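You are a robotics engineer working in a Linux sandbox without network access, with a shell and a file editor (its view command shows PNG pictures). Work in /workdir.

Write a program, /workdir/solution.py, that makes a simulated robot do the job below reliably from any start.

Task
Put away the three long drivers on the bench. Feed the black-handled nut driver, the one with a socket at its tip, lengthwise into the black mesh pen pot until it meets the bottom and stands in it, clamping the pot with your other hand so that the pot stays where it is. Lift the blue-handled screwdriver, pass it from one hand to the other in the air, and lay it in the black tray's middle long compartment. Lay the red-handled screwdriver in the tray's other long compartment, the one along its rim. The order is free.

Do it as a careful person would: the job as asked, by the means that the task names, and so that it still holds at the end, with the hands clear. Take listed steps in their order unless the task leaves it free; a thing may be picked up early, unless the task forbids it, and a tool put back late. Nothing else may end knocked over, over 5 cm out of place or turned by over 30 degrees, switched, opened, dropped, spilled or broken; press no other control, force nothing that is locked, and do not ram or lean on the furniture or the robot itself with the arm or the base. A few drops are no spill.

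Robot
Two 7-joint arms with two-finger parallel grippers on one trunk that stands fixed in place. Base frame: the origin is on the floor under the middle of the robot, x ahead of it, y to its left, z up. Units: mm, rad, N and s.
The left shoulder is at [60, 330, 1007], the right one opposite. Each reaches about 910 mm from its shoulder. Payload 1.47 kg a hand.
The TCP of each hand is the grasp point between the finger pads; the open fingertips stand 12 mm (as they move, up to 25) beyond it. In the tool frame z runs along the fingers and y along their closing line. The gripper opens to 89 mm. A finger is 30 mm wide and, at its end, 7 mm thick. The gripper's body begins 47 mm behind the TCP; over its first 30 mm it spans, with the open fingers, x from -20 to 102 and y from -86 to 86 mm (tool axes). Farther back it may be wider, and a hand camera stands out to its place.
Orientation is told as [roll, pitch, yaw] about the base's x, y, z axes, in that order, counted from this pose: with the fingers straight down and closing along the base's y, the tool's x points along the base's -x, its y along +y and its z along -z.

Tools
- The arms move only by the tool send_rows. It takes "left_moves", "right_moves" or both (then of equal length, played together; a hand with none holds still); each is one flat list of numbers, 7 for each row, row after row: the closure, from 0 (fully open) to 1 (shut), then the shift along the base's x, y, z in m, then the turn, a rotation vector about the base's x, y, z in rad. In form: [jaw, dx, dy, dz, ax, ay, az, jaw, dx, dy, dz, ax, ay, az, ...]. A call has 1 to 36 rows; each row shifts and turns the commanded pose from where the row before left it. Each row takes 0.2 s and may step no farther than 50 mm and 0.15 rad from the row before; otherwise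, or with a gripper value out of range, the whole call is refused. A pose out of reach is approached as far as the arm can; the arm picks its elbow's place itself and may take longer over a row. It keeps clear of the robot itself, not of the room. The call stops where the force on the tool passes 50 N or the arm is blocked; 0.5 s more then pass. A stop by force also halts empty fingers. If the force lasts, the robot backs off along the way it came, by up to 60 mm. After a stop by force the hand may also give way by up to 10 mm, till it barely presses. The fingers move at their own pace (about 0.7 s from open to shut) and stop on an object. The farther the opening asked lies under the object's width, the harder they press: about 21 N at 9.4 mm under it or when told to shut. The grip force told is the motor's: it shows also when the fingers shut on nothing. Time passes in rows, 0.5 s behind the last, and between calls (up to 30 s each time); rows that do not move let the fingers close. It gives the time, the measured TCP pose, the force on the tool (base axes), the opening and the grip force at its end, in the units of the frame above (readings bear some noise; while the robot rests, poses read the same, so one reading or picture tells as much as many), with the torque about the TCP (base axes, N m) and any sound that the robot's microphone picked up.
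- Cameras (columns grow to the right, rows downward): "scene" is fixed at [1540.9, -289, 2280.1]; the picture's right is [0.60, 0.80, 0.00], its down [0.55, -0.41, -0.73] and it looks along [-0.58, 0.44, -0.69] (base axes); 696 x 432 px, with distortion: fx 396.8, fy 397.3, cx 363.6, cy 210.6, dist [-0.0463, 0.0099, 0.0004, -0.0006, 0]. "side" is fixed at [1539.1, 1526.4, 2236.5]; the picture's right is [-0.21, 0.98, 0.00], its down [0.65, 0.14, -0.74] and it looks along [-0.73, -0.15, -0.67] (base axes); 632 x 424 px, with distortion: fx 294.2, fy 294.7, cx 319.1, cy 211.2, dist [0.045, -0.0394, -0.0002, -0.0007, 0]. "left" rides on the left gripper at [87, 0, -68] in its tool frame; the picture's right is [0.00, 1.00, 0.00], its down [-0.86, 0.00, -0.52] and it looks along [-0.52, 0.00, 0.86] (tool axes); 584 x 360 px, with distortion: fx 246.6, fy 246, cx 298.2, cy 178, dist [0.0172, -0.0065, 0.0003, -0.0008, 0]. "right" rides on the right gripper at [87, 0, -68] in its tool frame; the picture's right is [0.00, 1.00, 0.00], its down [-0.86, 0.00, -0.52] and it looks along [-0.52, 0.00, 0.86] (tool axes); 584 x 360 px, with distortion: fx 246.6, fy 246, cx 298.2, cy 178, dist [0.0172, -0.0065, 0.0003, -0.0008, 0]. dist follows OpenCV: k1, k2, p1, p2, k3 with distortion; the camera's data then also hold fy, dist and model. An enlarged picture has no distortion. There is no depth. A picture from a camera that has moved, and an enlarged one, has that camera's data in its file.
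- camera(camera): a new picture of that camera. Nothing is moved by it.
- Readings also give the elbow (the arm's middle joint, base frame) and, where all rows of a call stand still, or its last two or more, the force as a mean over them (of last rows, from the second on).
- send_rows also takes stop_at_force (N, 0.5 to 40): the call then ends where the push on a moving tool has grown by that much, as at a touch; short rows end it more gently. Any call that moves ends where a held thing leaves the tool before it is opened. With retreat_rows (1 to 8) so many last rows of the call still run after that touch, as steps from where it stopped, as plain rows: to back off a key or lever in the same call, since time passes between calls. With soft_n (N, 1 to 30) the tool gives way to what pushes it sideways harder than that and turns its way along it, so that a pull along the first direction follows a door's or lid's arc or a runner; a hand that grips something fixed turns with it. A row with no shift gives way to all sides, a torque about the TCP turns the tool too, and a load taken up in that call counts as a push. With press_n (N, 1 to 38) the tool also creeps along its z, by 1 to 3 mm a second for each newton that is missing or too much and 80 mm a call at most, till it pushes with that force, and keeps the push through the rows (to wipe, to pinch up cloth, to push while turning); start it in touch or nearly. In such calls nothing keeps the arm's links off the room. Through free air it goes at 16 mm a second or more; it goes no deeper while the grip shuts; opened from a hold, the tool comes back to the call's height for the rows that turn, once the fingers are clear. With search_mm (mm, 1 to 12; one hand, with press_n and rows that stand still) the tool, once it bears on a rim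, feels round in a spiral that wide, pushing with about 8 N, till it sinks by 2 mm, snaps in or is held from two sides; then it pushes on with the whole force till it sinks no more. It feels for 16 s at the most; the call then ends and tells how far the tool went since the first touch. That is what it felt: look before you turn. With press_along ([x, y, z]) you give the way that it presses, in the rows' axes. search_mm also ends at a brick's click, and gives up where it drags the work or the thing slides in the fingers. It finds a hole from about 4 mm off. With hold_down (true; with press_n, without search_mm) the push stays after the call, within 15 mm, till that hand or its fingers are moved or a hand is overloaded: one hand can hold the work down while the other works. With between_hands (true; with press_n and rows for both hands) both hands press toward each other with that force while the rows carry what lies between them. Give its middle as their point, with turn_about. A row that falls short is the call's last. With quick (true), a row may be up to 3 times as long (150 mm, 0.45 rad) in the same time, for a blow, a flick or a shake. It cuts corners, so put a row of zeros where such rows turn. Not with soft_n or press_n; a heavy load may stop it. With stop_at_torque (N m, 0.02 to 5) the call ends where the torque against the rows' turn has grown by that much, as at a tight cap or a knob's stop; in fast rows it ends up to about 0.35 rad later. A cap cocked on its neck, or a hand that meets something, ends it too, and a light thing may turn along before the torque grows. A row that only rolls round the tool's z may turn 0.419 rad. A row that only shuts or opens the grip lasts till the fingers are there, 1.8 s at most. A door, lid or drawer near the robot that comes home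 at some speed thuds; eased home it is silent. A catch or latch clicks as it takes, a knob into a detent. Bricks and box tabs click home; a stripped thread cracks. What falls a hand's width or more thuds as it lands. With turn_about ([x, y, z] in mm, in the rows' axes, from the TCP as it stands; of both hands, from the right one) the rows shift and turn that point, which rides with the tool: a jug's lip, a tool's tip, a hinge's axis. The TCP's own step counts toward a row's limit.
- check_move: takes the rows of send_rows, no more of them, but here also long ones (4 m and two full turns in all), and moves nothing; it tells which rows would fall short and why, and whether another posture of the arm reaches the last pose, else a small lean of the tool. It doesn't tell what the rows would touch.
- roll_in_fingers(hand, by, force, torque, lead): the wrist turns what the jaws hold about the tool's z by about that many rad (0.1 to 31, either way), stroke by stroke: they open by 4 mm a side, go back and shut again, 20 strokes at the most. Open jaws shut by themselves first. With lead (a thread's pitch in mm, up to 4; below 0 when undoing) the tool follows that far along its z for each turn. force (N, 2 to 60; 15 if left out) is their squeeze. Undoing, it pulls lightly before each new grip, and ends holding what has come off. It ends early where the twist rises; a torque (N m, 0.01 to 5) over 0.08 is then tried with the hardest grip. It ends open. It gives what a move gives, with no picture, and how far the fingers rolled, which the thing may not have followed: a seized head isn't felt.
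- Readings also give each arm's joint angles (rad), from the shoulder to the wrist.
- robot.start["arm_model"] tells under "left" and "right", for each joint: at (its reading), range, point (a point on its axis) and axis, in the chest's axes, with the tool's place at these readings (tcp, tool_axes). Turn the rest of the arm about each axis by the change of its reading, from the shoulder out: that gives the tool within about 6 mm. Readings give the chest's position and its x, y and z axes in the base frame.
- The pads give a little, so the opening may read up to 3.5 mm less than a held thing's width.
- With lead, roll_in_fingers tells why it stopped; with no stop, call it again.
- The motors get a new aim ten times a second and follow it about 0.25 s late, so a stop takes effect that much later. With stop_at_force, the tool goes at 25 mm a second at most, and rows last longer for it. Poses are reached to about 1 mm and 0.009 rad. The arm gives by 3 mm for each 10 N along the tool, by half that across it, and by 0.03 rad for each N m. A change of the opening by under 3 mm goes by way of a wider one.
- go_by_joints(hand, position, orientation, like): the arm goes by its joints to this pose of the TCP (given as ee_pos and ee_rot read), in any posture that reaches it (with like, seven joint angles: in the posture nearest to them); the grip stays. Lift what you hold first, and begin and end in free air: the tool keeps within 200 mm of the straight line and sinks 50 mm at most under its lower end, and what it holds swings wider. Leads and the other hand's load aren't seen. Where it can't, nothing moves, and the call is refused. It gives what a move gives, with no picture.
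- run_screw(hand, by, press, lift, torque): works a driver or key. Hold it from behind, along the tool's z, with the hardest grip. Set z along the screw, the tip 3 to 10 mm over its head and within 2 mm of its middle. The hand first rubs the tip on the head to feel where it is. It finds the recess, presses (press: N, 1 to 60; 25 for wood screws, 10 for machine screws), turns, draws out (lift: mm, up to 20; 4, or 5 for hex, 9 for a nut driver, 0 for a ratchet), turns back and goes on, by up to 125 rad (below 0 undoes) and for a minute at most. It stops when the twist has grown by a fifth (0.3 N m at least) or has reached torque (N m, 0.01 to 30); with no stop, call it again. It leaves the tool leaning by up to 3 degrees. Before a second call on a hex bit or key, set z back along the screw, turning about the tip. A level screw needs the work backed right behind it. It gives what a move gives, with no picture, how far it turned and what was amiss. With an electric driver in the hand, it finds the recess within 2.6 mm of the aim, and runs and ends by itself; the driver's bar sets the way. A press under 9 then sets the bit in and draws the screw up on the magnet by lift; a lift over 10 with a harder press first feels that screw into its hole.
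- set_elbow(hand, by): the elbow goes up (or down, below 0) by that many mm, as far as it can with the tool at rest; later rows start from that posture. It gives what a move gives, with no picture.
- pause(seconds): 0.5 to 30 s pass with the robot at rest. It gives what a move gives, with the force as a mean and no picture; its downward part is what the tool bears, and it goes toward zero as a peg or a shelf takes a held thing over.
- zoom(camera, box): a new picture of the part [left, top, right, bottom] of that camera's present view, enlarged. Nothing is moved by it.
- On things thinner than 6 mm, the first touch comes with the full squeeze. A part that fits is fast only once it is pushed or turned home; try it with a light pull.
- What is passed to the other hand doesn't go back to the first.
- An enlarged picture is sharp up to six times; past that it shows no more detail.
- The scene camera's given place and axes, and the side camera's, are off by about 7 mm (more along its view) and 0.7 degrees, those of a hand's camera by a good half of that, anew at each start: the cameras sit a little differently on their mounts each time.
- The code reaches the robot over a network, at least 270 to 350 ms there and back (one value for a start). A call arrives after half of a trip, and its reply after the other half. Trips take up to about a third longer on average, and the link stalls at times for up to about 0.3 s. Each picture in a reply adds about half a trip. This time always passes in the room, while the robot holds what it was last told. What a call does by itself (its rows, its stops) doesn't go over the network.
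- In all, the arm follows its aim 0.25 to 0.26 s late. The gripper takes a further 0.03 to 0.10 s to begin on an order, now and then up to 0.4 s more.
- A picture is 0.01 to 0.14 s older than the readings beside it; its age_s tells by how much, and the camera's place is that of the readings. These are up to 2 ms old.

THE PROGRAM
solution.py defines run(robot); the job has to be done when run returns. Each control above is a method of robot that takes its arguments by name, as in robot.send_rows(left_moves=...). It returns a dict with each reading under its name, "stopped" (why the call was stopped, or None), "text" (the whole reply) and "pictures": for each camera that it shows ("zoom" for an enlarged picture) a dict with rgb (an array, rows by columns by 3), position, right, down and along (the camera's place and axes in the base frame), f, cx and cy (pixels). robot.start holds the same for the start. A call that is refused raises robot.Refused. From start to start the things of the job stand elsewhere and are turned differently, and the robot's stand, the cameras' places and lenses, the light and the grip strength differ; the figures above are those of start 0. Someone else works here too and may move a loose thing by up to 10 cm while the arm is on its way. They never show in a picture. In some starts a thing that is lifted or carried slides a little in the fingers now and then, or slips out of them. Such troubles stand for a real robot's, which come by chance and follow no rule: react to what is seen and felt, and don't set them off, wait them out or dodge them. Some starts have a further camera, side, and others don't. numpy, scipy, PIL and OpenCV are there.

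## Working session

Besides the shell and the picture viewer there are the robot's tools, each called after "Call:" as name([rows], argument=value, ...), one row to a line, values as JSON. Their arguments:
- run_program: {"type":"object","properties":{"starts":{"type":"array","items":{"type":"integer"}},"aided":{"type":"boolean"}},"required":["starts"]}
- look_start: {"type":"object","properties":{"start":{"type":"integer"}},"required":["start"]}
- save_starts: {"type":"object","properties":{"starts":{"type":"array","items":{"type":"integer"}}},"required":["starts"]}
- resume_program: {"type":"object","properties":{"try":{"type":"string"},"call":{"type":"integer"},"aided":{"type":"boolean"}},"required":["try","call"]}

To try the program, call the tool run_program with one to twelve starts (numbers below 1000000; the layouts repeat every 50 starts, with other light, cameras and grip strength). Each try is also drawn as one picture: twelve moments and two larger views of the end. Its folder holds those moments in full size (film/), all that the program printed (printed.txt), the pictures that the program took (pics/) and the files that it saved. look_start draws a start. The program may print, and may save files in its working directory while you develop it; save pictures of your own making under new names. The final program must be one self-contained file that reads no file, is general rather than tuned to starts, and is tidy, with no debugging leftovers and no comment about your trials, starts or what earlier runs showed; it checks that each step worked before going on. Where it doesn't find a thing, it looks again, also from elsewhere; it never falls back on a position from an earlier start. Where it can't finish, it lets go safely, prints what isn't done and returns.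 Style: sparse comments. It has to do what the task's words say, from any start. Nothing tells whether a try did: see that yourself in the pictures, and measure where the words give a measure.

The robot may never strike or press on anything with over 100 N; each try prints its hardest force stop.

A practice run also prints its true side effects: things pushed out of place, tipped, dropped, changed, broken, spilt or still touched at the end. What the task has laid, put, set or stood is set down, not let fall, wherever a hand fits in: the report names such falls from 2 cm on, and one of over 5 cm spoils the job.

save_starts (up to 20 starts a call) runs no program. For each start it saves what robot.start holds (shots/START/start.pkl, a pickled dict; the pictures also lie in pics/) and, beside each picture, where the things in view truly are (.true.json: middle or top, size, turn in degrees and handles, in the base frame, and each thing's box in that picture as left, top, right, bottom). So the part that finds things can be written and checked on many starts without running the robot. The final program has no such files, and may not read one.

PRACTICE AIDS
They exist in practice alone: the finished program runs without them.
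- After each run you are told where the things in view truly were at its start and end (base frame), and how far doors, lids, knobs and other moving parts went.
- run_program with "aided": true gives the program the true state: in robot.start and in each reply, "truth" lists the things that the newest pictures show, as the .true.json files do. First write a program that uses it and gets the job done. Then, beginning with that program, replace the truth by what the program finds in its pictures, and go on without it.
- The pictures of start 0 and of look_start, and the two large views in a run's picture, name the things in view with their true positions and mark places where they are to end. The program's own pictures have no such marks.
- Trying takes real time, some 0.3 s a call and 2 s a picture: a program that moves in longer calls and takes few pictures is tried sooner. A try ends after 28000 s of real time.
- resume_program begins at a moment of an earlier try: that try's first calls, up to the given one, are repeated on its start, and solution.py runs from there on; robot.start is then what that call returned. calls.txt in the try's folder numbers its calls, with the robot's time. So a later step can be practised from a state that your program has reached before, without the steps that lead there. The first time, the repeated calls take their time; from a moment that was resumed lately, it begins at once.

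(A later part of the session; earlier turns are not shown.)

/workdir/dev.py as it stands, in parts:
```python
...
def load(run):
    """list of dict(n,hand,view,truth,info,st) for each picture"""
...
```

View /workdir/v/end.png

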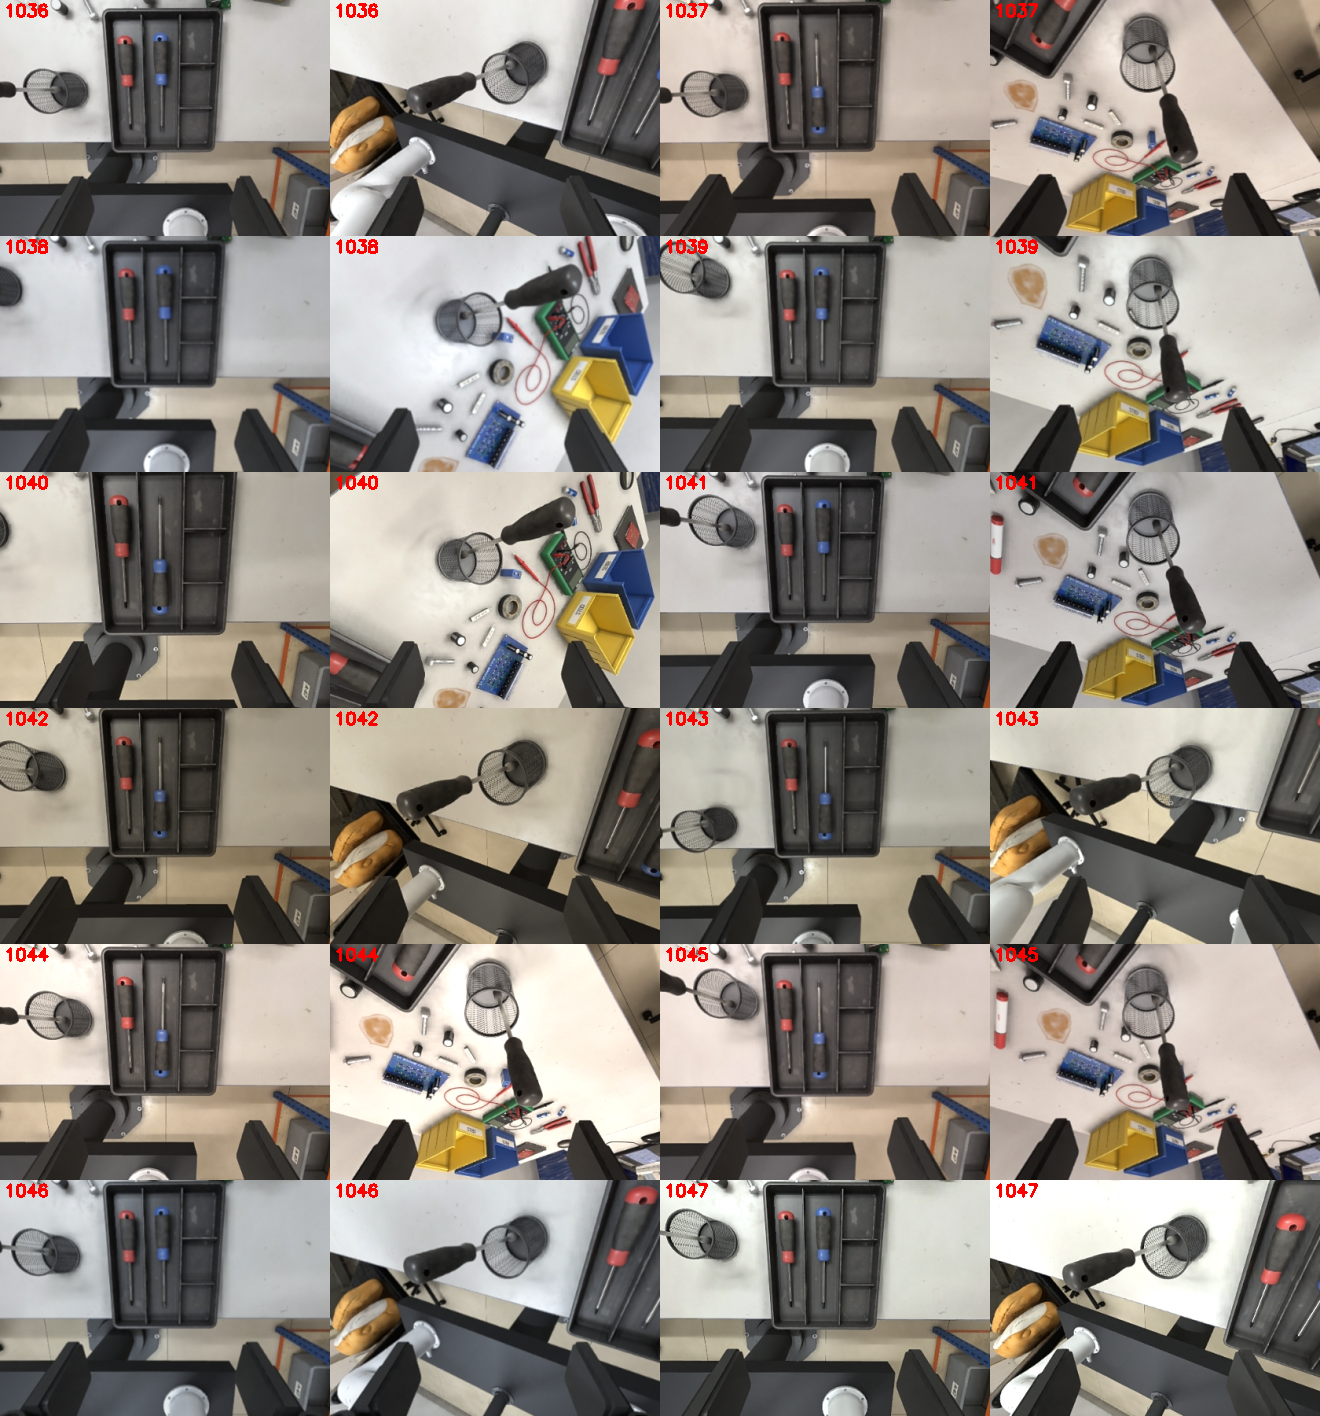

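Call:
run_program(starts=[1048,1049,1050,1051,1052,1053,1054,1055,1056,1057,1058,1059], aided=false)

```text
start 1048: the program ran to its end; ended at 240 s after 112 calls; force stops 0; side effects: none; picture: runs/028_start1048/film.png
truly, at the start (base frame, mm): pen pot middle [585.0, -13.0, 799.0], turned -102.0 degrees; nut driver middle [635.0, 182.0, 765.0], turned 92.0 degrees; instrument stand middle [124.0, 2220.0, 1025.0], turned 0.0 degrees; flat screwdriver middle [640.0, 475.0, 765.0], turned 87.0 degrees; tool tray top [550.0, -266.0, 754.0], turned 0.0 degrees; cross screwdriver middle [474.0, 323.0, 765.0], turned -94.0 degrees; tool tray top [550.0, -193.0, 754.0], turned 0.0 degrees; tool tray middle [550.0, -270.0, 767.0], turned 0.0 degrees
truly, at the end (base frame, mm): pen pot middle [586.0, -13.0, 799.0], turned -102.0 degrees; nut driver middle [578.0, 26.0, 867.0], turned -79.0 degrees; instrument stand middle [124.0, 2220.0, 1025.0], turned 0.0 degrees; flat screwdriver middle [549.0, -264.0, 761.0], turned 0.0 degrees; tool tray top [550.0, -265.0, 754.0], turned 0.0 degrees; cross screwdriver middle [549.0, -191.0, 769.0], turned 180.0 degrees; tool tray top [550.0, -192.0, 754.0], turned 0.0 degrees; tool tray middle [550.0, -269.0, 767.0], turned 0.0 degrees; aa battery middle [711.0, 434.0, 757.0], turned 40.0 degrees
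truly, parts that move: green multimeter dial turns from -90 (shut) to 90 (open) degrees: -90 at the start, -90 to -90 on the way, -90 at the end

start 1049: the program ran to its end; ended at 239 s after 110 calls; force stops 0; side effects: none; picture: runs/028_start1049/film.png
truly, at the start (base frame, mm): pen pot middle [505.0, -71.0, 799.0], turned -32.0 degrees; nut driver middle [630.0, 170.0, 765.0], turned 90.0 degrees; instrument stand middle [124.0, 2120.0, 1025.0], turned 0.0 degrees; flat screwdriver middle [552.0, 137.0, 765.0], turned -91.0 degrees; tool tray top [550.0, -366.0, 754.0], turned 0.0 degrees; cross screwdriver middle [462.0, 113.0, 765.0], turned -85.0 degrees; tool tray top [550.0, -293.0, 754.0], turned 0.0 degrees; tool tray middle [550.0, -370.0, 767.0], turned 0.0 degrees
truly, at the end (base frame, mm): pen pot middle [505.0, -71.0, 799.0], turned -32.0 degrees; nut driver middle [507.0, -30.0, 867.0], turned -100.0 degrees; instrument stand middle [124.0, 2120.0, 1025.0], turned 0.0 degrees; flat screwdriver middle [550.0, -366.0, 761.0], turned 0.0 degrees; tool tray top [550.0, -366.0, 754.0], turned 0.0 degrees; cross screwdriver middle [549.0, -292.0, 769.0], turned -180.0 degrees; tool tray top [550.0, -293.0, 754.0], turned 0.0 degrees; tool tray middle [550.0, -370.0, 767.0], turned 0.0 degrees
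truly, parts that move: green multimeter dial turns from -90 (shut) to 90 (open) degrees: -90 at the start, -90 to -90 on the way, -90 at the end

start 1050: the program ran to its end; ended at 325 s after 126 calls; force stops 0; side effects: none; picture: runs/028_start1050/film.png
truly, at the start (base frame, mm): pen pot middle [610.0, -15.0, 799.0], turned 78.0 degrees; nut driver middle [633.0, 333.0, 765.0], turned -93.0 degrees; instrument stand middle [124.0, 2170.0, 1025.0], turned 0.0 degrees; flat screwdriver middle [550.0, 220.0, 765.0], turned 90.0 degrees; tool tray top [550.0, -316.0, 754.0], turned 0.0 degrees; cross screwdriver middle [470.0, 179.0, 765.0], turned -87.0 degrees; tool tray top [550.0, -243.0, 754.0], turned 0.0 degrees; tool tray middle [550.0, -320.0, 767.0], turned 0.0 degrees; bolt middle [700.0, -240.0, 759.0], turned 96.0 degrees; tall capacitor middle [708.0, -110.0, 765.0], turned -90.0 degrees; bolt middle [715.0, -165.0, 759.0], turned 25.0 degrees; wide capacitor middle [730.0, -290.0, 763.0], turned -10.0 degrees
truly, at the end (base frame, mm): pen pot middle [609.0, -14.0, 799.0], turned 79.0 degrees; nut driver middle [603.0, 25.0, 867.0], turned -81.0 degrees; instrument stand middle [124.0, 2170.0, 1025.0], turned 0.0 degrees; flat screwdriver middle [549.0, -317.0, 761.0], turned 0.0 degrees; tool tray top [550.0, -316.0, 754.0], turned 0.0 degrees; cross screwdriver middle [550.0, -243.0, 769.0], turned -179.0 degrees; tool tray top [550.0, -243.0, 754.0], turned 0.0 degrees; tool tray middle [550.0, -320.0, 767.0], turned 0.0 degrees
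truly, parts that move: green multimeter dial turns from -90 (shut) to 90 (open) degrees: -90 at the start, -90 to -90 on the way, -90 at the end

start 1051: the program ran to its end; ended at 421 s after 192 calls; force stops 0; side effects: none; picture: runs/028_start1051/film.png
truly, at the start (base frame, mm): pen pot middle [443.0, -91.0, 799.0], turned -69.0 degrees; nut driver middle [530.0, 220.0, 765.0], turned 90.0 degrees; instrument stand middle [24.0, 2170.0, 1025.0], turned 0.0 degrees; flat screwdriver middle [391.0, 326.0, 765.0], turned -38.0 degrees; tool tray top [450.0, -316.0, 754.0], turned 0.0 degrees; cross screwdriver middle [336.0, -55.0, 765.0], turned 93.0 degrees; tool tray top [450.0, -243.0, 754.0], turned 0.0 degrees; block battery middle [610.0, 75.0, 774.0], turned 30.0 degrees; tool tray middle [450.0, -320.0, 767.0], turned 0.0 degrees; 10 ohm cement resistor middle [620.0, -40.0, 755.0], turned 65.0 degrees; tall capacitor middle [608.0, -110.0, 765.0], turned -90.0 degrees; red test prod middle [642.0, 129.0, 756.0], turned 9.0 degrees; insulating tape middle [675.0, 25.0, 759.0], turned 0.0 degrees; bolt middle [600.0, -240.0, 759.0], turned 96.0 degrees; wide capacitor middle [630.0, -290.0, 763.0], turned -10.0 degrees; 47 ohm cement resistor middle [675.0, -65.0, 755.0], turned 100.0 degrees
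truly, at the end (base frame, mm): pen pot middle [440.0, -95.0, 799.0], turned -64.0 degrees; nut driver middle [443.0, -60.0, 869.0], turned -129.0 degrees; instrument stand middle [24.0, 2170.0, 1025.0], turned 0.0 degrees; flat screwdriver middle [452.0, -321.0, 762.0], turned -178.0 degrees; tool tray top [450.0, -318.0, 754.0], turned 0.0 degrees; cross screwdriver middle [452.0, -247.0, 769.0], turned 1.0 degrees; tool tray top [450.0, -245.0, 754.0], turned 0.0 degrees; tool tray middle [450.0, -322.0, 767.0], turned 0.0 degrees; aa battery middle [611.0, 384.0, 757.0], turned 40.0 degrees; sponge middle [660.0, -530.0, 766.0]; spare rectifier board middle [650.0, -428.0, 770.0], turned 12.0 degrees; worn eraser middle [649.0, -350.0, 755.0], turned 40.0 degrees; pliers middle [710.0, 447.0, 758.0], turned -8.0 degrees; aa battery middle [671.0, 356.0, 757.0], turned -20.0 degrees; wide capacitor middle [630.0, -290.0, 763.0], turned -10.0 degrees
truly, parts that move: green multimeter dial turns from -90 (shut) to 90 (open) degrees: -90 at the start, -90 to -90 on the way, -90 at the end
Setback: the nut driver has slipped out of the left hand.
Setback: the nut driver has slipped out of the left hand.
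Setback: the nut driver is not where it was.
Setback: the nut driver has slipped out of the left hand.

start 1052: the program ran to its end; ended at 264 s after 123 calls; force stops 0; side effects: none; picture: runs/028_start1052/film.png
truly, at the start (base frame, mm): pen pot middle [555.0, -4.0, 799.0], turned 170.0 degrees; nut driver middle [563.0, 199.0, 765.0], turned -91.0 degrees; instrument stand middle [124.0, 2170.0, 1025.0], turned 0.0 degrees; flat screwdriver middle [547.0, 448.0, 765.0], turned 109.0 degrees; tool tray top [550.0, -316.0, 754.0], turned 0.0 degrees; cross screwdriver middle [480.0, 100.0, 765.0], turned 90.0 degrees; tool tray top [550.0, -243.0, 754.0], turned 0.0 degrees
truly, at the end (base frame, mm): pen pot middle [556.0, -4.0, 799.0], turned 170.0 degrees; nut driver middle [545.0, 31.0, 868.0], turned -93.0 degrees; instrument stand middle [124.0, 2170.0, 1025.0], turned 0.0 degrees; flat screwdriver middle [549.0, -316.0, 761.0], turned 0.0 degrees; tool tray top [550.0, -316.0, 754.0], turned 0.0 degrees; cross screwdriver middle [550.0, -243.0, 769.0], turned -180.0 degrees; tool tray top [550.0, -243.0, 754.0], turned 0.0 degrees; tool tray middle [550.0, -320.0, 767.0], turned 0.0 degrees
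truly, parts that move: green multimeter dial turns from -90 (shut) to 90 (open) degrees: -90 at the start, -90 to -90 on the way, -90 at the end
Setback: the nut driver has slipped out of the left hand.

start 1053: the program ran to its end; ended at 238 s after 110 calls; force stops 0; side effects: none; picture: runs/028_start1053/film.png
truly, at the start (base frame, mm): pen pot middle [528.0, -32.0, 799.0], turned 29.0 degrees; nut driver middle [580.0, 220.0, 765.0], turned 90.0 degrees; instrument stand middle [74.0, 2170.0, 1025.0], turned 0.0 degrees; flat screwdriver middle [401.0, 423.0, 765.0], turned -81.0 degrees; tool tray top [500.0, -316.0, 754.0], turned 0.0 degrees; cross screwdriver middle [400.0, -69.0, 765.0], turned -106.0 degrees; tool tray top [500.0, -243.0, 754.0], turned 0.0 degrees; tool tray middle [500.0, -320.0, 767.0], turned 0.0 degrees; block battery middle [660.0, 75.0, 774.0], turned 30.0 degrees; bolt middle [650.0, -240.0, 759.0], turned 96.0 degrees
truly, at the end (base frame, mm): pen pot middle [528.0, -31.0, 799.0], turned 29.0 degrees; nut driver middle [530.0, 9.0, 867.0], turned -102.0 degrees; instrument stand middle [74.0, 2170.0, 1025.0], turned 0.0 degrees; flat screwdriver middle [501.0, -313.0, 761.0], turned 0.0 degrees; tool tray top [500.0, -316.0, 754.0], turned 0.0 degrees; cross screwdriver middle [496.0, -244.0, 769.0], turned -179.0 degrees; tool tray top [500.0, -243.0, 754.0], turned 0.0 degrees; tool tray middle [500.0, -320.0, 767.0], turned 0.0 degrees; aa battery middle [661.0, 384.0, 757.0], turned 40.0 degrees; spare rectifier board middle [700.0, -428.0, 770.0], turned 12.0 degrees; sponge middle [710.0, -530.0, 766.0]
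truly, parts that move: green multimeter dial turns from -90 (shut) to 90 (open) degrees: -90 at the start, -90 to -90 on the way, -90 at the end

start 1054: the program ran to its end; ended at 312 s after 153 calls; force stops 0; side effects: cross screwdriver was let fall 4 cm into its place; picture: runs/028_start1054/film.png
truly, at the start (base frame, mm): pen pot middle [521.0, -28.0, 799.0], turned 71.0 degrees; nut driver middle [580.0, 220.0, 765.0], turned 90.0 degrees; instrument stand middle [74.0, 2170.0, 1025.0], turned 0.0 degrees; flat screwdriver middle [445.0, 360.0, 765.0], turned -155.0 degrees; tool tray top [500.0, -316.0, 754.0], turned 0.0 degrees; cross screwdriver middle [398.0, 99.0, 765.0], turned 81.0 degrees; tool tray top [500.0, -243.0, 754.0], turned 0.0 degrees; tool tray middle [500.0, -320.0, 767.0], turned 0.0 degrees
truly, at the end (base frame, mm): pen pot middle [520.0, -28.0, 799.0], turned 72.0 degrees; nut driver middle [520.0, 12.0, 867.0], turned -99.0 degrees; instrument stand middle [74.0, 2170.0, 1025.0], turned 0.0 degrees; flat screwdriver middle [498.0, -323.0, 761.0], turned -1.0 degrees; tool tray top [500.0, -322.0, 754.0], turned 0.0 degrees; cross screwdriver middle [498.0, -252.0, 769.0], turned -179.0 degrees; tool tray top [501.0, -249.0, 754.0], turned 0.0 degrees; tool tray middle [500.0, -325.0, 767.0], turned 0.0 degrees; aa battery middle [661.0, 384.0, 757.0], turned 40.0 degrees; spare rectifier board middle [700.0, -428.0, 770.0], turned 12.0 degrees; sponge middle [710.0, -530.0, 766.0]
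truly, parts that move: green multimeter dial turns from -90 (shut) to 90 (open) degrees: -90 at the start, -90 to -90 on the way, -90 at the end
Setback: the red screwdriver did not come to rest on the tray's floor.
Setback: the red screwdriver has slipped out of the right hand.

start 1055: the program ran to its end; ended at 233 s after 110 calls; force stops 0; side effects: none; picture: runs/028_start1055/film.png
truly, at the start (base frame, mm): pen pot middle [559.0, -18.0, 799.0], turned 6.0 degrees; nut driver middle [580.0, 220.0, 765.0], turned 90.0 degrees; instrument stand middle [74.0, 2170.0, 1025.0], turned 0.0 degrees; flat screwdriver middle [500.0, 220.0, 765.0], turned 90.0 degrees; tool tray top [500.0, -316.0, 754.0], turned 0.0 degrees; cross screwdriver middle [402.0, 18.0, 765.0], turned -75.0 degrees; tool tray top [500.0, -243.0, 754.0], turned 0.0 degrees; block battery middle [660.0, 75.0, 774.0], turned 30.0 degrees
truly, at the end (base frame, mm): pen pot middle [558.0, -18.0, 799.0], turned 6.0 degrees; nut driver middle [554.0, 22.0, 867.0], turned -90.0 degrees; instrument stand middle [74.0, 2170.0, 1025.0], turned 0.0 degrees; flat screwdriver middle [498.0, -315.0, 761.0], turned 0.0 degrees; tool tray top [500.0, -316.0, 754.0], turned 0.0 degrees; cross screwdriver middle [499.0, -242.0, 769.0], turned -180.0 degrees; tool tray top [500.0, -243.0, 754.0], turned 0.0 degrees; tool tray middle [500.0, -320.0, 767.0], turned 0.0 degrees; aa battery middle [661.0, 384.0, 757.0], turned 40.0 degrees; spare rectifier board middle [700.0, -428.0, 770.0], turned 12.0 degrees; sponge middle [710.0, -530.0, 766.0]
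truly, parts that move: green multimeter dial turns from -90 (shut) to 90 (open) degrees: -90 at the start, -90 to -90 on the way, -90 at the end

start 1056: the program ran to its end; ended at 239 s after 110 calls; force stops 0; side effects: none; picture: runs/028_start1056/film.png
truly, at the start (base frame, mm): pen pot middle [554.0, -153.0, 799.0], turned 93.0 degrees; nut driver middle [569.0, 91.0, 765.0], turned -95.0 degrees; instrument stand middle [74.0, 2120.0, 1025.0], turned 0.0 degrees; flat screwdriver middle [441.0, 304.0, 765.0], turned -103.0 degrees; tool tray top [500.0, -366.0, 754.0], turned 0.0 degrees; cross screwdriver middle [448.0, -4.0, 765.0], turned -55.0 degrees; tool tray top [500.0, -293.0, 754.0], turned 0.0 degrees; tool tray middle [500.0, -370.0, 767.0], turned 0.0 degrees; bolt middle [650.0, -290.0, 759.0], turned 96.0 degrees; wide capacitor middle [680.0, -340.0, 763.0], turned -10.0 degrees; spare rectifier board middle [700.0, -478.0, 770.0], turned 12.0 degrees; worn eraser middle [699.0, -400.0, 755.0], turned 40.0 degrees; bolt middle [665.0, -215.0, 759.0], turned 25.0 degrees
truly, at the end (base frame, mm): pen pot middle [554.0, -153.0, 799.0], turned 93.0 degrees; nut driver middle [554.0, -114.0, 868.0], turned -117.0 degrees; instrument stand middle [74.0, 2120.0, 1025.0], turned 0.0 degrees; flat screwdriver middle [500.0, -364.0, 761.0], turned 0.0 degrees; tool tray top [500.0, -366.0, 754.0], turned 0.0 degrees; cross screwdriver middle [499.0, -290.0, 769.0], turned -179.0 degrees; tool tray top [500.0, -293.0, 754.0], turned 0.0 degrees; tool tray middle [500.0, -370.0, 767.0], turned 0.0 degrees; spare rectifier board middle [700.0, -478.0, 770.0], turned 12.0 degrees; sponge middle [710.0, -580.0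, 766.0]; aa battery middle [661.0, 334.0, 757.0], turned 40.0 degrees
truly, parts that move: green multimeter dial turns from -90 (shut) to 90 (open) degrees: -90 at the start, -90 to -90 on the way, -90 at the end

start 1057: the program ran to its end; ended at 249 s after 117 calls; force stops 0; side effects: none; picture: runs/028_start1057/film.png
truly, at the start (base frame, mm): pen pot middle [506.0, -73.0, 799.0], turned -155.0 degrees; nut driver middle [567.0, 297.0, 765.0], turned 103.0 degrees; instrument stand middle [74.0, 2170.0, 1025.0], turned 0.0 degrees; flat screwdriver middle [485.0, 110.0, 765.0], turned -89.0 degrees; tool tray top [500.0, -316.0, 754.0], turned 0.0 degrees; cross screwdriver middle [389.0, 71.0, 765.0], turned 82.0 degrees; tool tray top [500.0, -243.0, 754.0], turned 0.0 degrees; tool tray middle [500.0, -320.0, 767.0], turned 0.0 degrees; block battery middle [660.0, 75.0, 774.0], turned 30.0 degrees; bolt middle [650.0, -240.0, 759.0], turned 96.0 degrees; wide capacitor middle [680.0, -290.0, 763.0], turned -10.0 degrees; bolt middle [665.0, -165.0, 759.0], turned 25.0 degrees; tall capacitor middle [658.0, -110.0, 765.0], turned -90.0 degrees; red test prod middle [692.0, 129.0, 756.0], turned 9.0 degrees; 10 ohm cement resistor middle [670.0, -40.0, 755.0], turned 65.0 degrees
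truly, at the end (base frame, mm): pen pot middle [508.0, -72.0, 799.0], turned -156.0 degrees; nut driver middle [515.0, -34.0, 867.0], turned -121.0 degrees; instrument stand middle [74.0, 2170.0, 1025.0], turned 0.0 degrees; flat screwdriver middle [499.0, -314.0, 761.0], turned -1.0 degrees; tool tray top [500.0, -315.0, 754.0], turned 0.0 degrees; cross screwdriver middle [499.0, -240.0, 769.0], turned -179.0 degrees; tool tray top [500.0, -242.0, 754.0], turned 0.0 degrees; tool tray middle [500.0, -319.0, 767.0], turned 0.0 degrees; aa battery middle [661.0, 384.0, 757.0], turned 40.0 degrees; spare rectifier board middle [700.0, -428.0, 770.0], turned 12.0 degrees; sponge middle [710.0, -530.0, 766.0]
truly, parts that move: green multimeter dial turns from -90 (shut) to 90 (open) degrees: -90 at the start, -90 to -90 on the way, -90 at the end

start 1058: the program ran to its end; ended at 291 s after 136 calls; force stops 0; side effects: none; picture: runs/028_start1058/film.png
truly, at the start (base frame, mm): pen pot middle [562.0, 64.0, 799.0], turned 80.0 degrees; nut driver middle [580.0, 270.0, 765.0], turned 90.0 degrees; instrument stand middle [74.0, 2220.0, 1025.0], turned 0.0 degrees; flat screwdriver middle [488.0, 506.0, 765.0], turned -78.0 degrees; tool tray top [500.0, -266.0, 754.0], turned 0.0 degrees; cross screwdriver middle [436.0, 6.0, 765.0], turned 69.0 degrees; tool tray top [500.0, -193.0, 754.0], turned 0.0 degrees; tool tray middle [500.0, -270.0, 767.0], turned 0.0 degrees
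truly, at the end (base frame, mm): pen pot middle [562.0, 64.0, 799.0], turned 80.0 degrees; nut driver middle [553.0, 103.0, 866.0], turned -72.0 degrees; instrument stand middle [74.0, 2220.0, 1025.0], turned 0.0 degrees; flat screwdriver middle [501.0, -265.0, 769.0], turned 1.0 degrees; tool tray top [500.0, -267.0, 754.0], turned 0.0 degrees; cross screwdriver middle [500.0, -195.0, 769.0], turned -179.0 degrees; tool tray top [500.0, -194.0, 754.0], turned 0.0 degrees; tool tray middle [500.0, -271.0, 767.0], turned 0.0 degrees; aa battery middle [661.0, 434.0, 757.0], turned 40.0 degrees; sponge middle [710.0, -480.0, 766.0]; spare rectifier board middle [700.0, -378.0, 770.0], turned 12.0 degrees
truly, parts that move: green multimeter dial turns from -90 (shut) to 90 (open) degrees: -90 at the start, -90 to -90 on the way, -90 at the end
Setback: the blue screwdriver has slipped out of the left hand.
Setback: the nut driver has slipped out of the left hand.

start 1059: the program ran to its end; ended at 253 s after 115 calls; force stops 0; side effects: none; picture: runs/028_start1059/film.png
truly, at the start (base frame, mm): pen pot middle [512.0, 48.0, 799.0], turned -7.0 degrees; nut driver middle [472.0, 318.0, 765.0], turned 3.0 degrees; instrument stand middle [74.0, 2220.0, 1025.0], turned 0.0 degrees; flat screwdriver middle [450.0, 475.0, 765.0], turned -170.0 degrees; tool tray top [500.0, -266.0, 754.0], turned 0.0 degrees; cross screwdriver middle [406.0, 121.0, 765.0], turned 105.0 degrees; tool tray top [500.0, -193.0, 754.0], turned 0.0 degrees; tool tray middle [500.0, -270.0, 767.0], turned 0.0 degrees; block battery middle [660.0, 125.0, 774.0], turned 30.0 degrees
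truly, at the end (base frame, mm): pen pot middle [512.0, 48.0, 799.0], turned -7.0 degrees; nut driver middle [515.0, 86.0, 850.0], turned -98.0 degrees; instrument stand middle [74.0, 2220.0, 1025.0], turned 0.0 degrees; flat screwdriver middle [499.0, -264.0, 761.0], turned 0.0 degrees; tool tray top [500.0, -266.0, 754.0], turned 0.0 degrees; cross screwdriver middle [499.0, -193.0, 769.0], turned -179.0 degrees; tool tray top [500.0, -193.0, 754.0], turned 0.0 degrees; tool tray middle [500.0, -270.0, 767.0], turned 0.0 degrees; aa battery middle [661.0, 434.0, 757.0], turned 40.0 degrees; sponge middle [710.0, -480.0, 766.0]; spare rectifier board middle [700.0, -378.0, 770.0], turned 12.0 degrees
truly, parts that move: green multimeter dial turns from -90 (shut) to 90 (open) degrees: -90 at the start, -90 to -90 on the way, -90 at the end
```

```bash
cd /workdir && sed -n 1,75p runs/028_start1054/calls.txt | tr '\n' ';'; echo; python - <<'E'
import glob,cv2,numpy as np,json
ps=[p for p in sorted(glob.glob('runs/028_start1054/pics/*.png')) if 'right' in p][2:18]
ims=[]
for p in ps:
    im=cv2.resize(cv2.imread(p),(438,270),interpolation=cv2.INTER_AREA); j=json.load(open(p[:-3]+'json'))
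    cv2.putText(im,p.split('/')[-1][:3]+' '+str(np.round(j['position']).astype(int)),(4,16),0,0.5,(0,0,255),2); ims.append(im)
ims=ims[:15]
cv2.imwrite('v/a.png',np.vstack([np.hstack(ims[i:i+3]) for i in range(0,15,3)]))
E
```

```text
1 4.1 s go_by_joints;2 4.5 s camera;3 8.7 s go_by_joints;4 9.0 s camera;5 16.0 s go_by_joints;6 19.8 s go_by_joints;7 21.8 s send_rows;8 22.1 s camera;9 24.7 s send_rows;10 25.0 s camera;11 28.9 s send_rows;12 31.2 s send_rows;13 33.2 s send_rows;14 40.0 s send_rows;15 42.4 s send_rows;16 42.8 s camera;17 45.2 s go_by_joints;18 45.5 s camera;19 48.2 s send_rows;20 48.6 s camera;21 50.3 s send_rows;22 52.5 s send_rows;23 55.7 s send_rows;24 57.9 s send_rows;25 59.7 s go_by_joints;26 60.0 s camera;27 63.0 s go_by_joints;28 64.7 s send_rows;29 67.6 s go_by_joints;30 67.9 s camera;31 71.6 s send_rows;32 73.3 s go_by_joints;33 73.7 s camera;34 75.9 s go_by_joints;35 78.6 s go_by_joints;36 81.4 s send_rows;37 81.8 s camera;38 84.4 s send_rows;39 84.7 s camera;40 88.8 s send_rows;41 90.9 s send_rows;42 92.3 s send_rows;43 94.3 s send_rows;44 97.1 s send_rows;45 99.9 s send_rows;46 102.1 s send_rows;47 103.8 s go_by_joints;48 104.2 s camera;49 106.6 s go_by_joints;50 108.7 s send_rows;51 109.0 s camera;52 111.6 s send_rows;53 112.0 s camera;54 115.9 s send_rows;55 117.8 s send_rows;56 119.2 s send_rows;57 121.0 s send_rows;58 123.0 s send_rows;59 125.4 s send_rows;60 125.8 s camera;61 127.1 s go_by_joints;62 127.5 s camera;63 130.3 s send_rows;64 130.6 s camera;65 132.3 s send_rows;66 135.7 s send_rows;67 137.6 s send_rows;68 140.8 s send_rows;69 142.9 s send_rows;70 144.5 s send_rows;71 146.4 s go_by_joints;72 146.7 s camera;73 149.7 s go_by_joints;74 151.6 s go_by_joints;75 153.7 s send_rows;
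```

View /workdir/v/a.png

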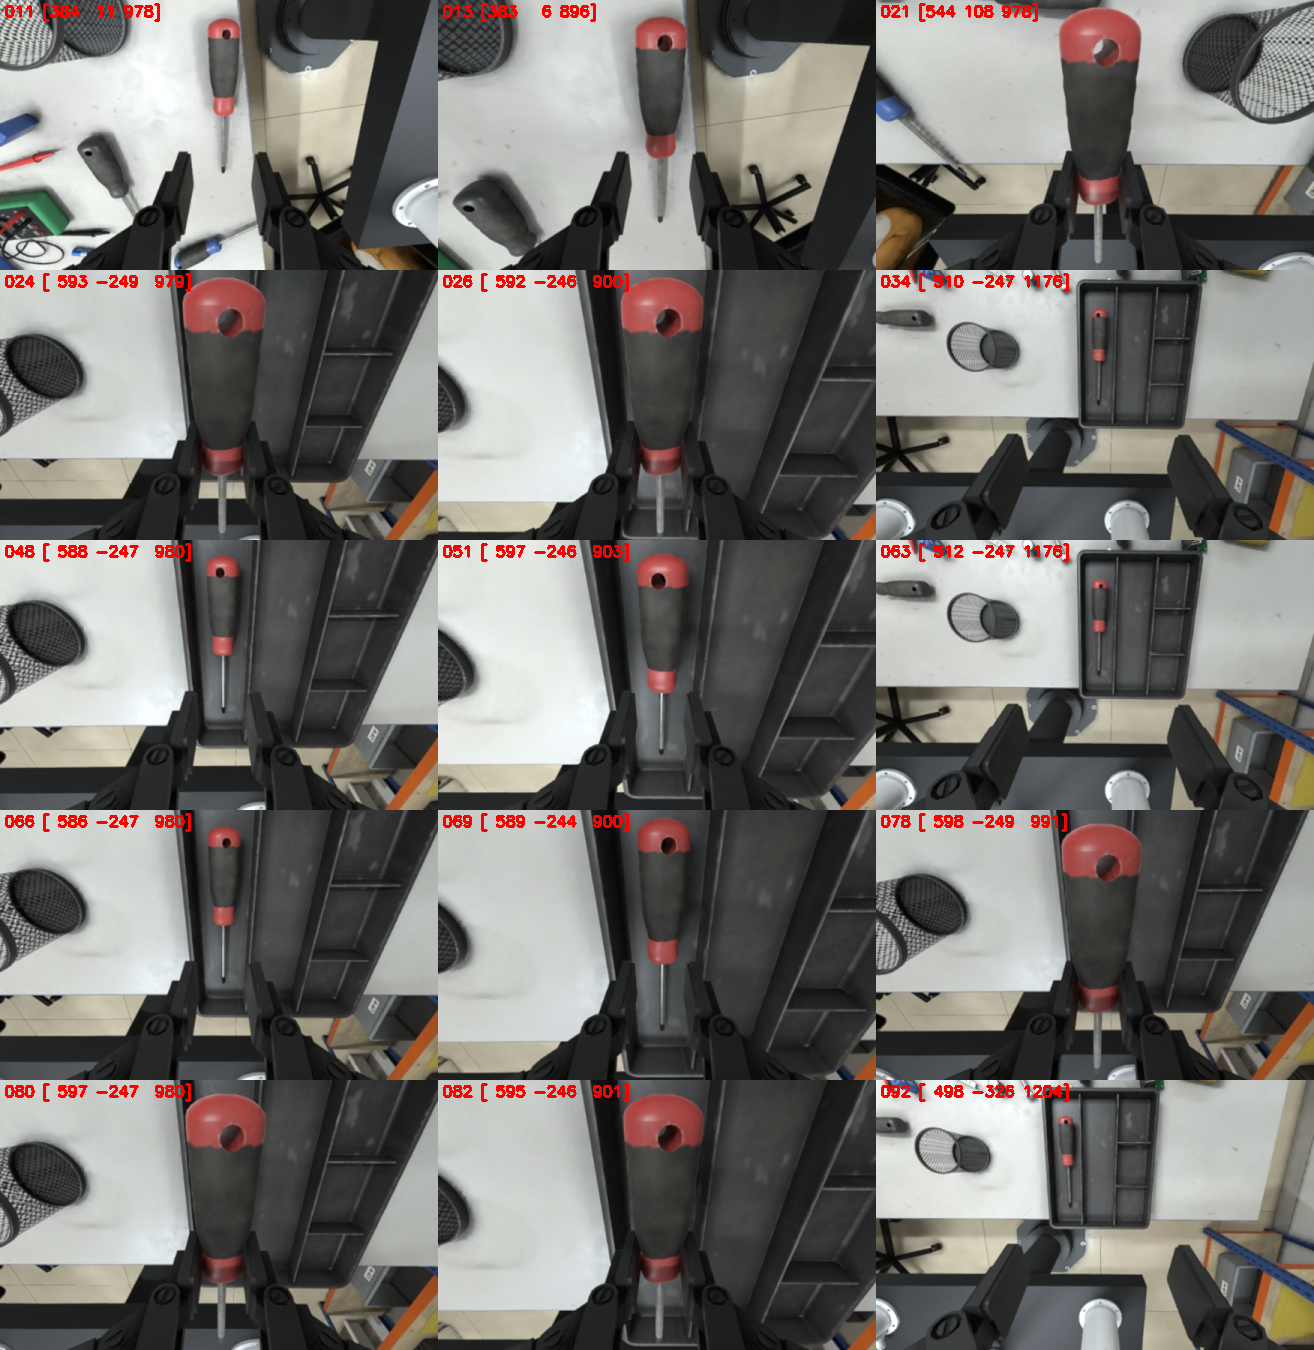

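```bash
cd /workdir && cp solution.py /workdir/final_a.py && cat > solution.py <<'E'
def run(robot):
    s = robot.start
    print(s.get('stopped'))
    print(s['text'][:900])
E
```

```text
(no output)
```

Call:
resume_program(try="028_start1054", call=22)

```text
start 1054: the program ran to its end; ended at 53 s after 0 calls; force stops 0; side effects: screwdriver is still touched; picture: runs/029_start1054/film.png
truly, at the start (base frame, mm): pen pot middle [521.0, -28.0, 799.0], turned 71.0 degrees; nut driver middle [580.0, 220.0, 765.0], turned 90.0 degrees; instrument stand middle [74.0, 2170.0, 1025.0], turned 0.0 degrees; flat screwdriver middle [445.0, 360.0, 765.0], turned -155.0 degrees; tool tray top [500.0, -316.0, 754.0], turned 0.0 degrees; cross screwdriver middle [398.0, 99.0, 765.0], turned 81.0 degrees; tool tray top [500.0, -243.0, 754.0], turned 0.0 degrees; tool tray middle [500.0, -320.0, 767.0], turned 0.0 degrees
truly, at the end (base frame, mm): pen pot middle [521.0, -28.0, 799.0], turned 71.0 degrees; nut driver middle [580.0, 220.0, 765.0], turned 90.0 degrees; instrument stand middle [74.0, 2170.0, 1025.0], turned 0.0 degrees; flat screwdriver middle [445.0, 360.0, 765.0], turned -155.0 degrees; tool tray top [500.0, -317.0, 754.0], turned 0.0 degrees; cross screwdriver middle [500.0, -245.0, 769.0], turned 179.0 degrees; tool tray top [500.0, -244.0, 754.0], turned 0.0 degrees; tool tray middle [500.0, -321.0, 767.0], turned 0.0 degrees; bolt middle [651.0, -240.0, 759.0], turned 96.0 degrees; bolt middle [665.0, -165.0, 759.0], turned 25.0 degrees; wide capacitor middle [680.0, -290.0, 763.0], turned -10.0 degrees; tall capacitor middle [658.0, -110.0, 765.0], turned -90.0 degrees; worn eraser middle [699.0, -350.0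, 755.0], turned 40.0 degrees; slim capacitor middle [735.0, -140.0, 762.0], turned -50.0 degrees; spare rectifier board middle [700.0, -428.0, 770.0], turned 12.0 degrees; 10 ohm cement resistor middle [670.0, -40.0, 755.0], turned 65.0 degrees
truly, parts that move: green multimeter dial turns from -90 (shut) to 90 (open) degrees: -90 at the start, -90 to -90 on the way, -90 at the end
stopped in row 7 (right hand): the force on the tool changed by as much as was asked; the commanded pose now lies on the row's line, as far along as the tool got
time: 52.5
left_ee_pos: [379.8, 519.7, 1045.3]
left_ee_rot: [0.0, -0.002, 3.141]
left_contact_force: [-0.1, -1.0, 0.4]
left_torque: [-0.01, 0.01, 0.0]
left_width: 88.8
left_grip_force: 0.0
left_joint angles: [-0.375, -0.367, -0.134, 2.176, -0.051, 1.332, -0.489]
left_elbow: [2.0, 316.1, 1299.6]
right_ee_pos: [510.9, -246.6, 795.6]
right_ee_rot: [-0.006, 0.054, 3.138]
right_contact_force: [-0.2, 1.0, -0.1]
right_torque: [0.06, 0.03, -0.02]
right_width: 24.2
right_grip_force: 22.0
right_joint angles: [0.12, 0.225, 0.063, 2.334, -0.035, 0.531, 0.215]
right_elbow: [172.7, -315.1, 1280.9]
right joints allow a turn about the tool's z of: [2.967, -4.014]
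chest position: [0.0, 0.1, 1006.9]
chest axes: [[1.0, 0.0, 0.0], [0.0, 1.0, 0.0], [0.0, 0.0, 1.0]]
stopped in row 7 (right hand): the force on the tool changed by as much as was asked; the commanded pose now lies on the row's line, as far along
```

Call:
resume_program(try="028_start1054", call=23)

```text
start 1054: the program ran to its end; ended at 57 s after 0 calls; force stops 0; side effects: screwdriver is still touched; picture: runs/030_start1054/film.png
truly, at the start (base frame, mm): pen pot middle [521.0, -28.0, 799.0], turned 71.0 degrees; nut driver middle [580.0, 220.0, 765.0], turned 90.0 degrees; instrument stand middle [74.0, 2170.0, 1025.0], turned 0.0 degrees; flat screwdriver middle [445.0, 360.0, 765.0], turned -155.0 degrees; tool tray top [500.0, -316.0, 754.0], turned 0.0 degrees; cross screwdriver middle [398.0, 99.0, 765.0], turned 81.0 degrees; tool tray top [500.0, -243.0, 754.0], turned 0.0 degrees; tool tray middle [500.0, -320.0, 767.0], turned 0.0 degrees
truly, at the end (base frame, mm): pen pot middle [521.0, -28.0, 799.0], turned 71.0 degrees; nut driver middle [580.0, 220.0, 765.0], turned 90.0 degrees; instrument stand middle [74.0, 2170.0, 1025.0], turned 0.0 degrees; flat screwdriver middle [445.0, 360.0, 765.0], turned -155.0 degrees; tool tray top [500.0, -316.0, 754.0], turned 0.0 degrees; cross screwdriver middle [498.0, -247.0, 909.0], turned -180.0 degrees; tool tray top [500.0, -243.0, 754.0], turned 0.0 degrees; tool tray middle [500.0, -320.0, 767.0], turned 0.0 degrees; bolt middle [651.0, -240.0, 759.0], turned 96.0 degrees; wide capacitor middle [680.0, -290.0, 763.0], turned -10.0 degrees; bolt middle [665.0, -165.0, 759.0], turned 25.0 degrees; tall capacitor middle [658.0, -110.0, 765.0], turned -90.0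 degrees; worn eraser middle [699.0, -350.0, 755.0], turned 40.0 degrees; slim capacitor middle [735.0, -140.0, 762.0], turned -50.0 degrees; spare rectifier board middle [700.0, -428.0, 770.0], turned 12.0 degrees; 10 ohm cement resistor middle [670.0, -40.0, 755.0], turned 65.0 degrees
None
time: 57.2
left_ee_pos: [379.8, 519.7, 1045.3]
left_ee_rot: [0.0, -0.003, 3.141]
left_contact_force: [-0.1, -1.0, 0.4]
left_torque: [-0.01, 0.01, 0.0]
left_width: 88.8
left_grip_force: 0.0
left_joint angles: [-0.375, -0.367, -0.134, 2.176, -0.051, 1.332, -0.489]
left_elbow: [2.0, 316.1, 1299.6]
right_ee_pos: [510.5, -247.2, 920.2]
right_ee_rot: [-0.006, 0.054, 3.138]
right_contact_force: [0.1, 0.8, -1.5]
right_torque: [0.04, 0.02, -0.02]
right_width: 27.0
right_grip_force: 22.0
right_joint angles: [0.115, -0.021, 0.068, 2.22, -0.005, 0.888, 0.19]
right_elbow: [103.7, -323.1, 1300.9]
right joints allow a turn about the tool's z of: [2.793, -3.142]
chest position: [0.0, 0.1, 1006.9]
chest axes: [[1.0, 0.0, 0.0], [0.0, 1.0, 0.0], [0.0, 0.0, 1.0]]
```

```bash
cd /workdir && cp final_a.py solution.py && for f in runs/0{19,20,21,24,25,26}_*/trace.txt runs/0{14,15,16,17,18}_*/trace.txt; do grep -HE "^! (lay|feed)" $f; done | cut -c1-170; grep -l FORCED runs/*/printed.txt | cut -d/ -f2 | cut -c1-3 | sort | uniq -c
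```

```text
runs/019_start25/trace.txt:! lay(right) Slipped('the blue screwdriver has slipped out of the right hand')
runs/019_start25/trace.txt:! lay(right) Slipped('the blue screwdriver has slipped out of the right hand')
runs/019_start29/trace.txt:! lay(right) Lost('the tray is not where it was')
runs/019_start29/trace.txt:! lay(right) Lost('the tray is not where it was')
runs/019_start29/trace.txt:! lay(right) Lost('the tray is not where it was')
runs/019_start29/trace.txt:! lay(right) Lost('the tray is not where it was')
runs/019_start29/trace.txt:! lay(right) Lost('the tray is not where it was')
runs/019_start29/trace.txt:! lay(right) Lost('the tray is not where it was')
runs/019_start29/trace.txt:! lay(right) Lost('the tray is not where it was')
runs/019_start29/trace.txt:! lay(right) Lost('the tray is not where it was')
runs/020_start36/trace.txt:! lay(right) Lost('the tray is not where it was')
runs/020_start39/trace.txt:! lay(right) Lost('the tray is not where it was')
runs/020_start42/trace.txt:! lay(right) Lost('the tray is not where it was')
runs/020_start46/trace.txt:! lay(right) Lost('the tray is not where it was')
runs/021_start58/trace.txt:! feed(left) Slipped('the nut driver has slipped out of the left hand')
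runs/021_start58/trace.txt:! feed(left) Slipped('the nut driver has slipped out of the left hand')
runs/021_start58/trace.txt:! feed(left) Failed("the nut driver can't be brought over the pen pot")
runs/021_start58/trace.txt:! feed(left) Failed("the nut driver can't be brought over the pen pot")
runs/024_start201/trace.txt:! feed(left) Slipped('the nut driver has slipped out of the left hand')
runs/025_start212/trace.txt:! lay(right) Slipped('the red screwdriver has slipped out of the right hand')
runs/025_start212/trace.txt:! feed(left) Slipped('the nut driver has slipped out of the left hand')
runs/025_start213/trace.txt:! feed(left) Slipped('the nut driver has slipped out of the left hand')
runs/026_start227/trace.txt:! feed(left) Slipped('the nut driver has slipped out of the left hand')
runs/026_start228/trace.txt:! feed(left) Slipped('the nut driver has slipped out of the left hand')
runs/026_start228/trace.txt:! feed(left) Slipped('the nut driver has slipped out of the left hand')
runs/014_start2/trace.txt:! lay(right) Failed('the red screwdriver has slipped out of the right hand')
runs/014_start2/trace.txt:! lay(right) Lost('the tray is not where it was')
runs/014_start2/trace.txt:! lay(right) Failed('the red screwdriver has slipped out of the right hand')
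runs/014_start2/trace.txt:! lay(right) Failed("the blue screwdriver did not come to rest on the tray's floor")
runs/014_start4/trace.txt:! lay(right) Lost('the tray is not where it was')
runs/014_start4/trace.txt:! lay(right) Failed('the red screwdriver has slipped out of the right hand')
runs/014_start5/trace.txt:! lay(right) Lost('the tray is not where it was')
runs/014_start5/trace.txt:! lay(right) Lost('the tray is not where it was')
runs/014_start5/trace.txt:! lay(right) Lost('the tray is not where it was')
runs/014_start5/trace.txt:! lay(right) Lost('the tray is not where it was')
runs/014_start5/trace.txt:! lay(right) Lost('the tray is not where it was')
runs/014_start5/trace.txt:! lay(right) Lost('the tray is not where it was')
runs/014_start5/trace.txt:! lay(right) Lost('the tray is not where it was')
runs/014_start6/trace.txt:! lay(right) Lost('the tray is not where it was')
runs/014_start6/trace.txt:! lay(right) Lost('the tray is not where it was')
runs/015_start11/trace.txt:! lay(right) Slipped('the red screwdriver has slipped out of the right hand')
runs/015_start11/trace.txt:! lay(right) Lost('the tray is not where it was')
runs/015_start12/trace.txt:! lay(right) Slipped('the red screwdriver has slipped out of the right hand')
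runs/015_start12/trace.txt:! lay(right) Lost('the tray is not where it was')
runs/015_start5/trace.txt:! feed(left) Slipped('the nut driver has slipped out of the left hand')
runs/018_start13/trace.txt:! lay(right) Slipped('the red screwdriver has slipped out of the right hand')
runs/018_start16/trace.txt:! feed(left) Slipped('the nut driver has slipped out of the left hand')
runs/018_start20/trace.txt:! feed(left) Slipped('the nut driver has slipped out of the left hand')
      9 022
```

```bash
cd /workdir && for r in 019_start25 025_start212 018_start13; do echo == $r; grep -B4 -A7 -E "^! lay.*Slipped" runs/$r/trace.txt | cut -c1-200; done
```

```text
== 019_start25
  58 camera right
= check_load(right,[View]) -> 2.66 [23.45 -0.   12.68  1.   -0.   -0.02] cpu0.1
= plan_lay(right,[1]) -> [[1,0,0,0],[ 0.03 -0.23  0.01  2.43  0.    1.01  0.03]]  cpu0.1
  59 send right t135 [ 424.2 -317.2  844.2] w 60.0 0.2 F [0.8, -0.7, -0.6] g 20.3 q [ 0.  -0.1  0.   2.5  0.   0.8  0. ] stopped in row 7 (right hand): the held thing left the tool; the commanded pose
! lay(right) Slipped('the blue screwdriver has slipped out of the right hand')
! stow(blue screwdriver) Slipped('the blue screwdriver has slipped out of the right hand')
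> withdraw()
  60 send right t138 [ 431.9 -316.6  956.2] w 60.0 0.2 F [0.3, -0.6, 0.8] g 20.3 q [ 0.  -0.3  0.   2.3  0.   1.2  0. ] 
> search(blue screwdriver)
  61 send right t140 [ 431.9 -316.6  956. ] w 60.0 88.7 F [-0.3, -0.5, -0.3] g 0.1 q [ 0.  -0.3  0.   2.3  0.   1.2  0. ] 
  62 go_b right t142 [ 360.9 -317.5 1176.6] w 60.0 88.7 F [-0.5, -0.8, -0.2] g 0.0 q [ 0.  -0.8  0.   2.2  0.   1.5  0. ] 
  63 camera right
--
= check_load(right,[View]) -> 11.15 [-45.23   0.    21.99   1.     0.     0.05] cpu0.1
> lay(right)
= plan_lay(right) -> [[1,0,0,0],[ 0.02 -0.07  0.01  2.26  0.    0.96  0.03]]  cpu0.1
  77 go_b right t171 [ 492.1 -317.1  921.7] w 60.0 0.0 F [-0.3, 0.4, 0.4] g 20.5 q [ 0.  -0.1  0.   2.3  0.   1.   0. ] stopped (right hand): the held thing left the tool; the commanded pose is now th
! lay(right) Slipped('the blue screwdriver has slipped out of the right hand')
! stow(blue screwdriver) Slipped('the blue screwdriver has slipped out of the right hand')
> withdraw()
> search(blue screwdriver)
  78 send right t173 [ 492.1 -317.2  921.6] w 60.0 88.9 F [0.4, -0.2, -0.3] g 0.1 q [ 0.  -0.1  0.   2.3  0.   1.   0. ] 
  79 go_b right t175 [ 429.  -316.5 1090.3] w 60.0 88.9 F [0.3, -0.4, 0.0] g 0.0 q [ 0.  -0.6  0.   2.3  0.   1.1  0. ] 
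  80 camera right
= refresh(View) -> False  cpu0.0
== 025_start212
  38 camera right
= check_load(right,[View]) -> 0.55 [38.69 -0.   13.5  -1.    0.    0.  ] cpu0.1
= plan_lay(right,[-1]) -> [[-1,0,0,0],[ 0.07 -0.03  0.02  2.26 -0.01  0.85  0.09]]  cpu0.1
  39 send right t89 [ 509.5 -291.   829.5] w 88.8 0.0 F [0.6, -0.5, 0.2] g 16.9 q [ 0.2  0.1 -0.1  2.3  0.   0.6  0.1] stopped in row 8 (right hand): the held thing left the tool; the commanded pose i
! lay(right) Slipped('the red screwdriver has slipped out of the right hand')
! stow(red screwdriver) Slipped('the red screwdriver has slipped out of the right hand')
> withdraw()
  40 send right t90 [ 509.5 -291.   829.5] w 88.8 0.0 F [0.0, -0.5, -0.1] g 16.4 q [ 0.2  0.1 -0.1  2.3  0.   0.6  0.1] stopped in row 1 (right hand): the held thing left the tool; the commanded pose 
> search(red screwdriver)
  41 send right t92 [ 509.5 -291.   829.4] w 88.8 88.7 F [0.3, 0.8, -0.8] g 0.1 q [ 0.2  0.1 -0.1  2.3  0.   0.6  0.1] 
  42 go_b right t94 [ 446.4 -290.4 1089.8] w 88.8 88.7 F [-0.3, 0.0, -0.1] g 0.1 q [ 0.1 -0.5  0.   2.3 -0.   1.1  0.1] 
  43 camera right
== 018_start13
> lay(right)
= plan_lay(right) -> [[-1,0,0,4],[-0.13  0.32  0.26  1.78 -0.14  1.2  -2.95]]  cpu0.1
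  26 go_b right t64 [ 576.9 -168.4  976.5] w 88.9 33.5 F [-0.5, 1.1, -1.0] g 24.8 q [ 0.2  0.4  0.1  1.5 -0.1  1.4 -0.1] 
  27 go_b right t68 [ 572.8 -290.7  909.8] w 88.9 0.1 F [0.2, -0.6, -1.0] g 3.0 q [-0.2  0.3  0.3  1.8 -0.2  1.2 -2.9] 
! lay(right) Slipped('the red screwdriver has slipped out of the right hand')
! stow(red screwdriver) Slipped('the red screwdriver has slipped out of the right hand')
> withdraw()
> search(red screwdriver)
  28 send right t71 [ 572.4 -290.6  909.4] w 88.9 88.7 F [-0.6, 0.3, 0.5] g 0.1 q [-0.2  0.3  0.3  1.8 -0.2  1.2 -2.9] 
  29 go_b right t75 [ 509.7 -290.6 1087.9] w 88.9 88.7 F [0.7, -0.4, -0.9] g 0.0 q [ 0.  -0.3  0.1  2.1 -0.   1.1  0.1] 
  30 camera right
= refresh(View) -> False  cpu0.0
```

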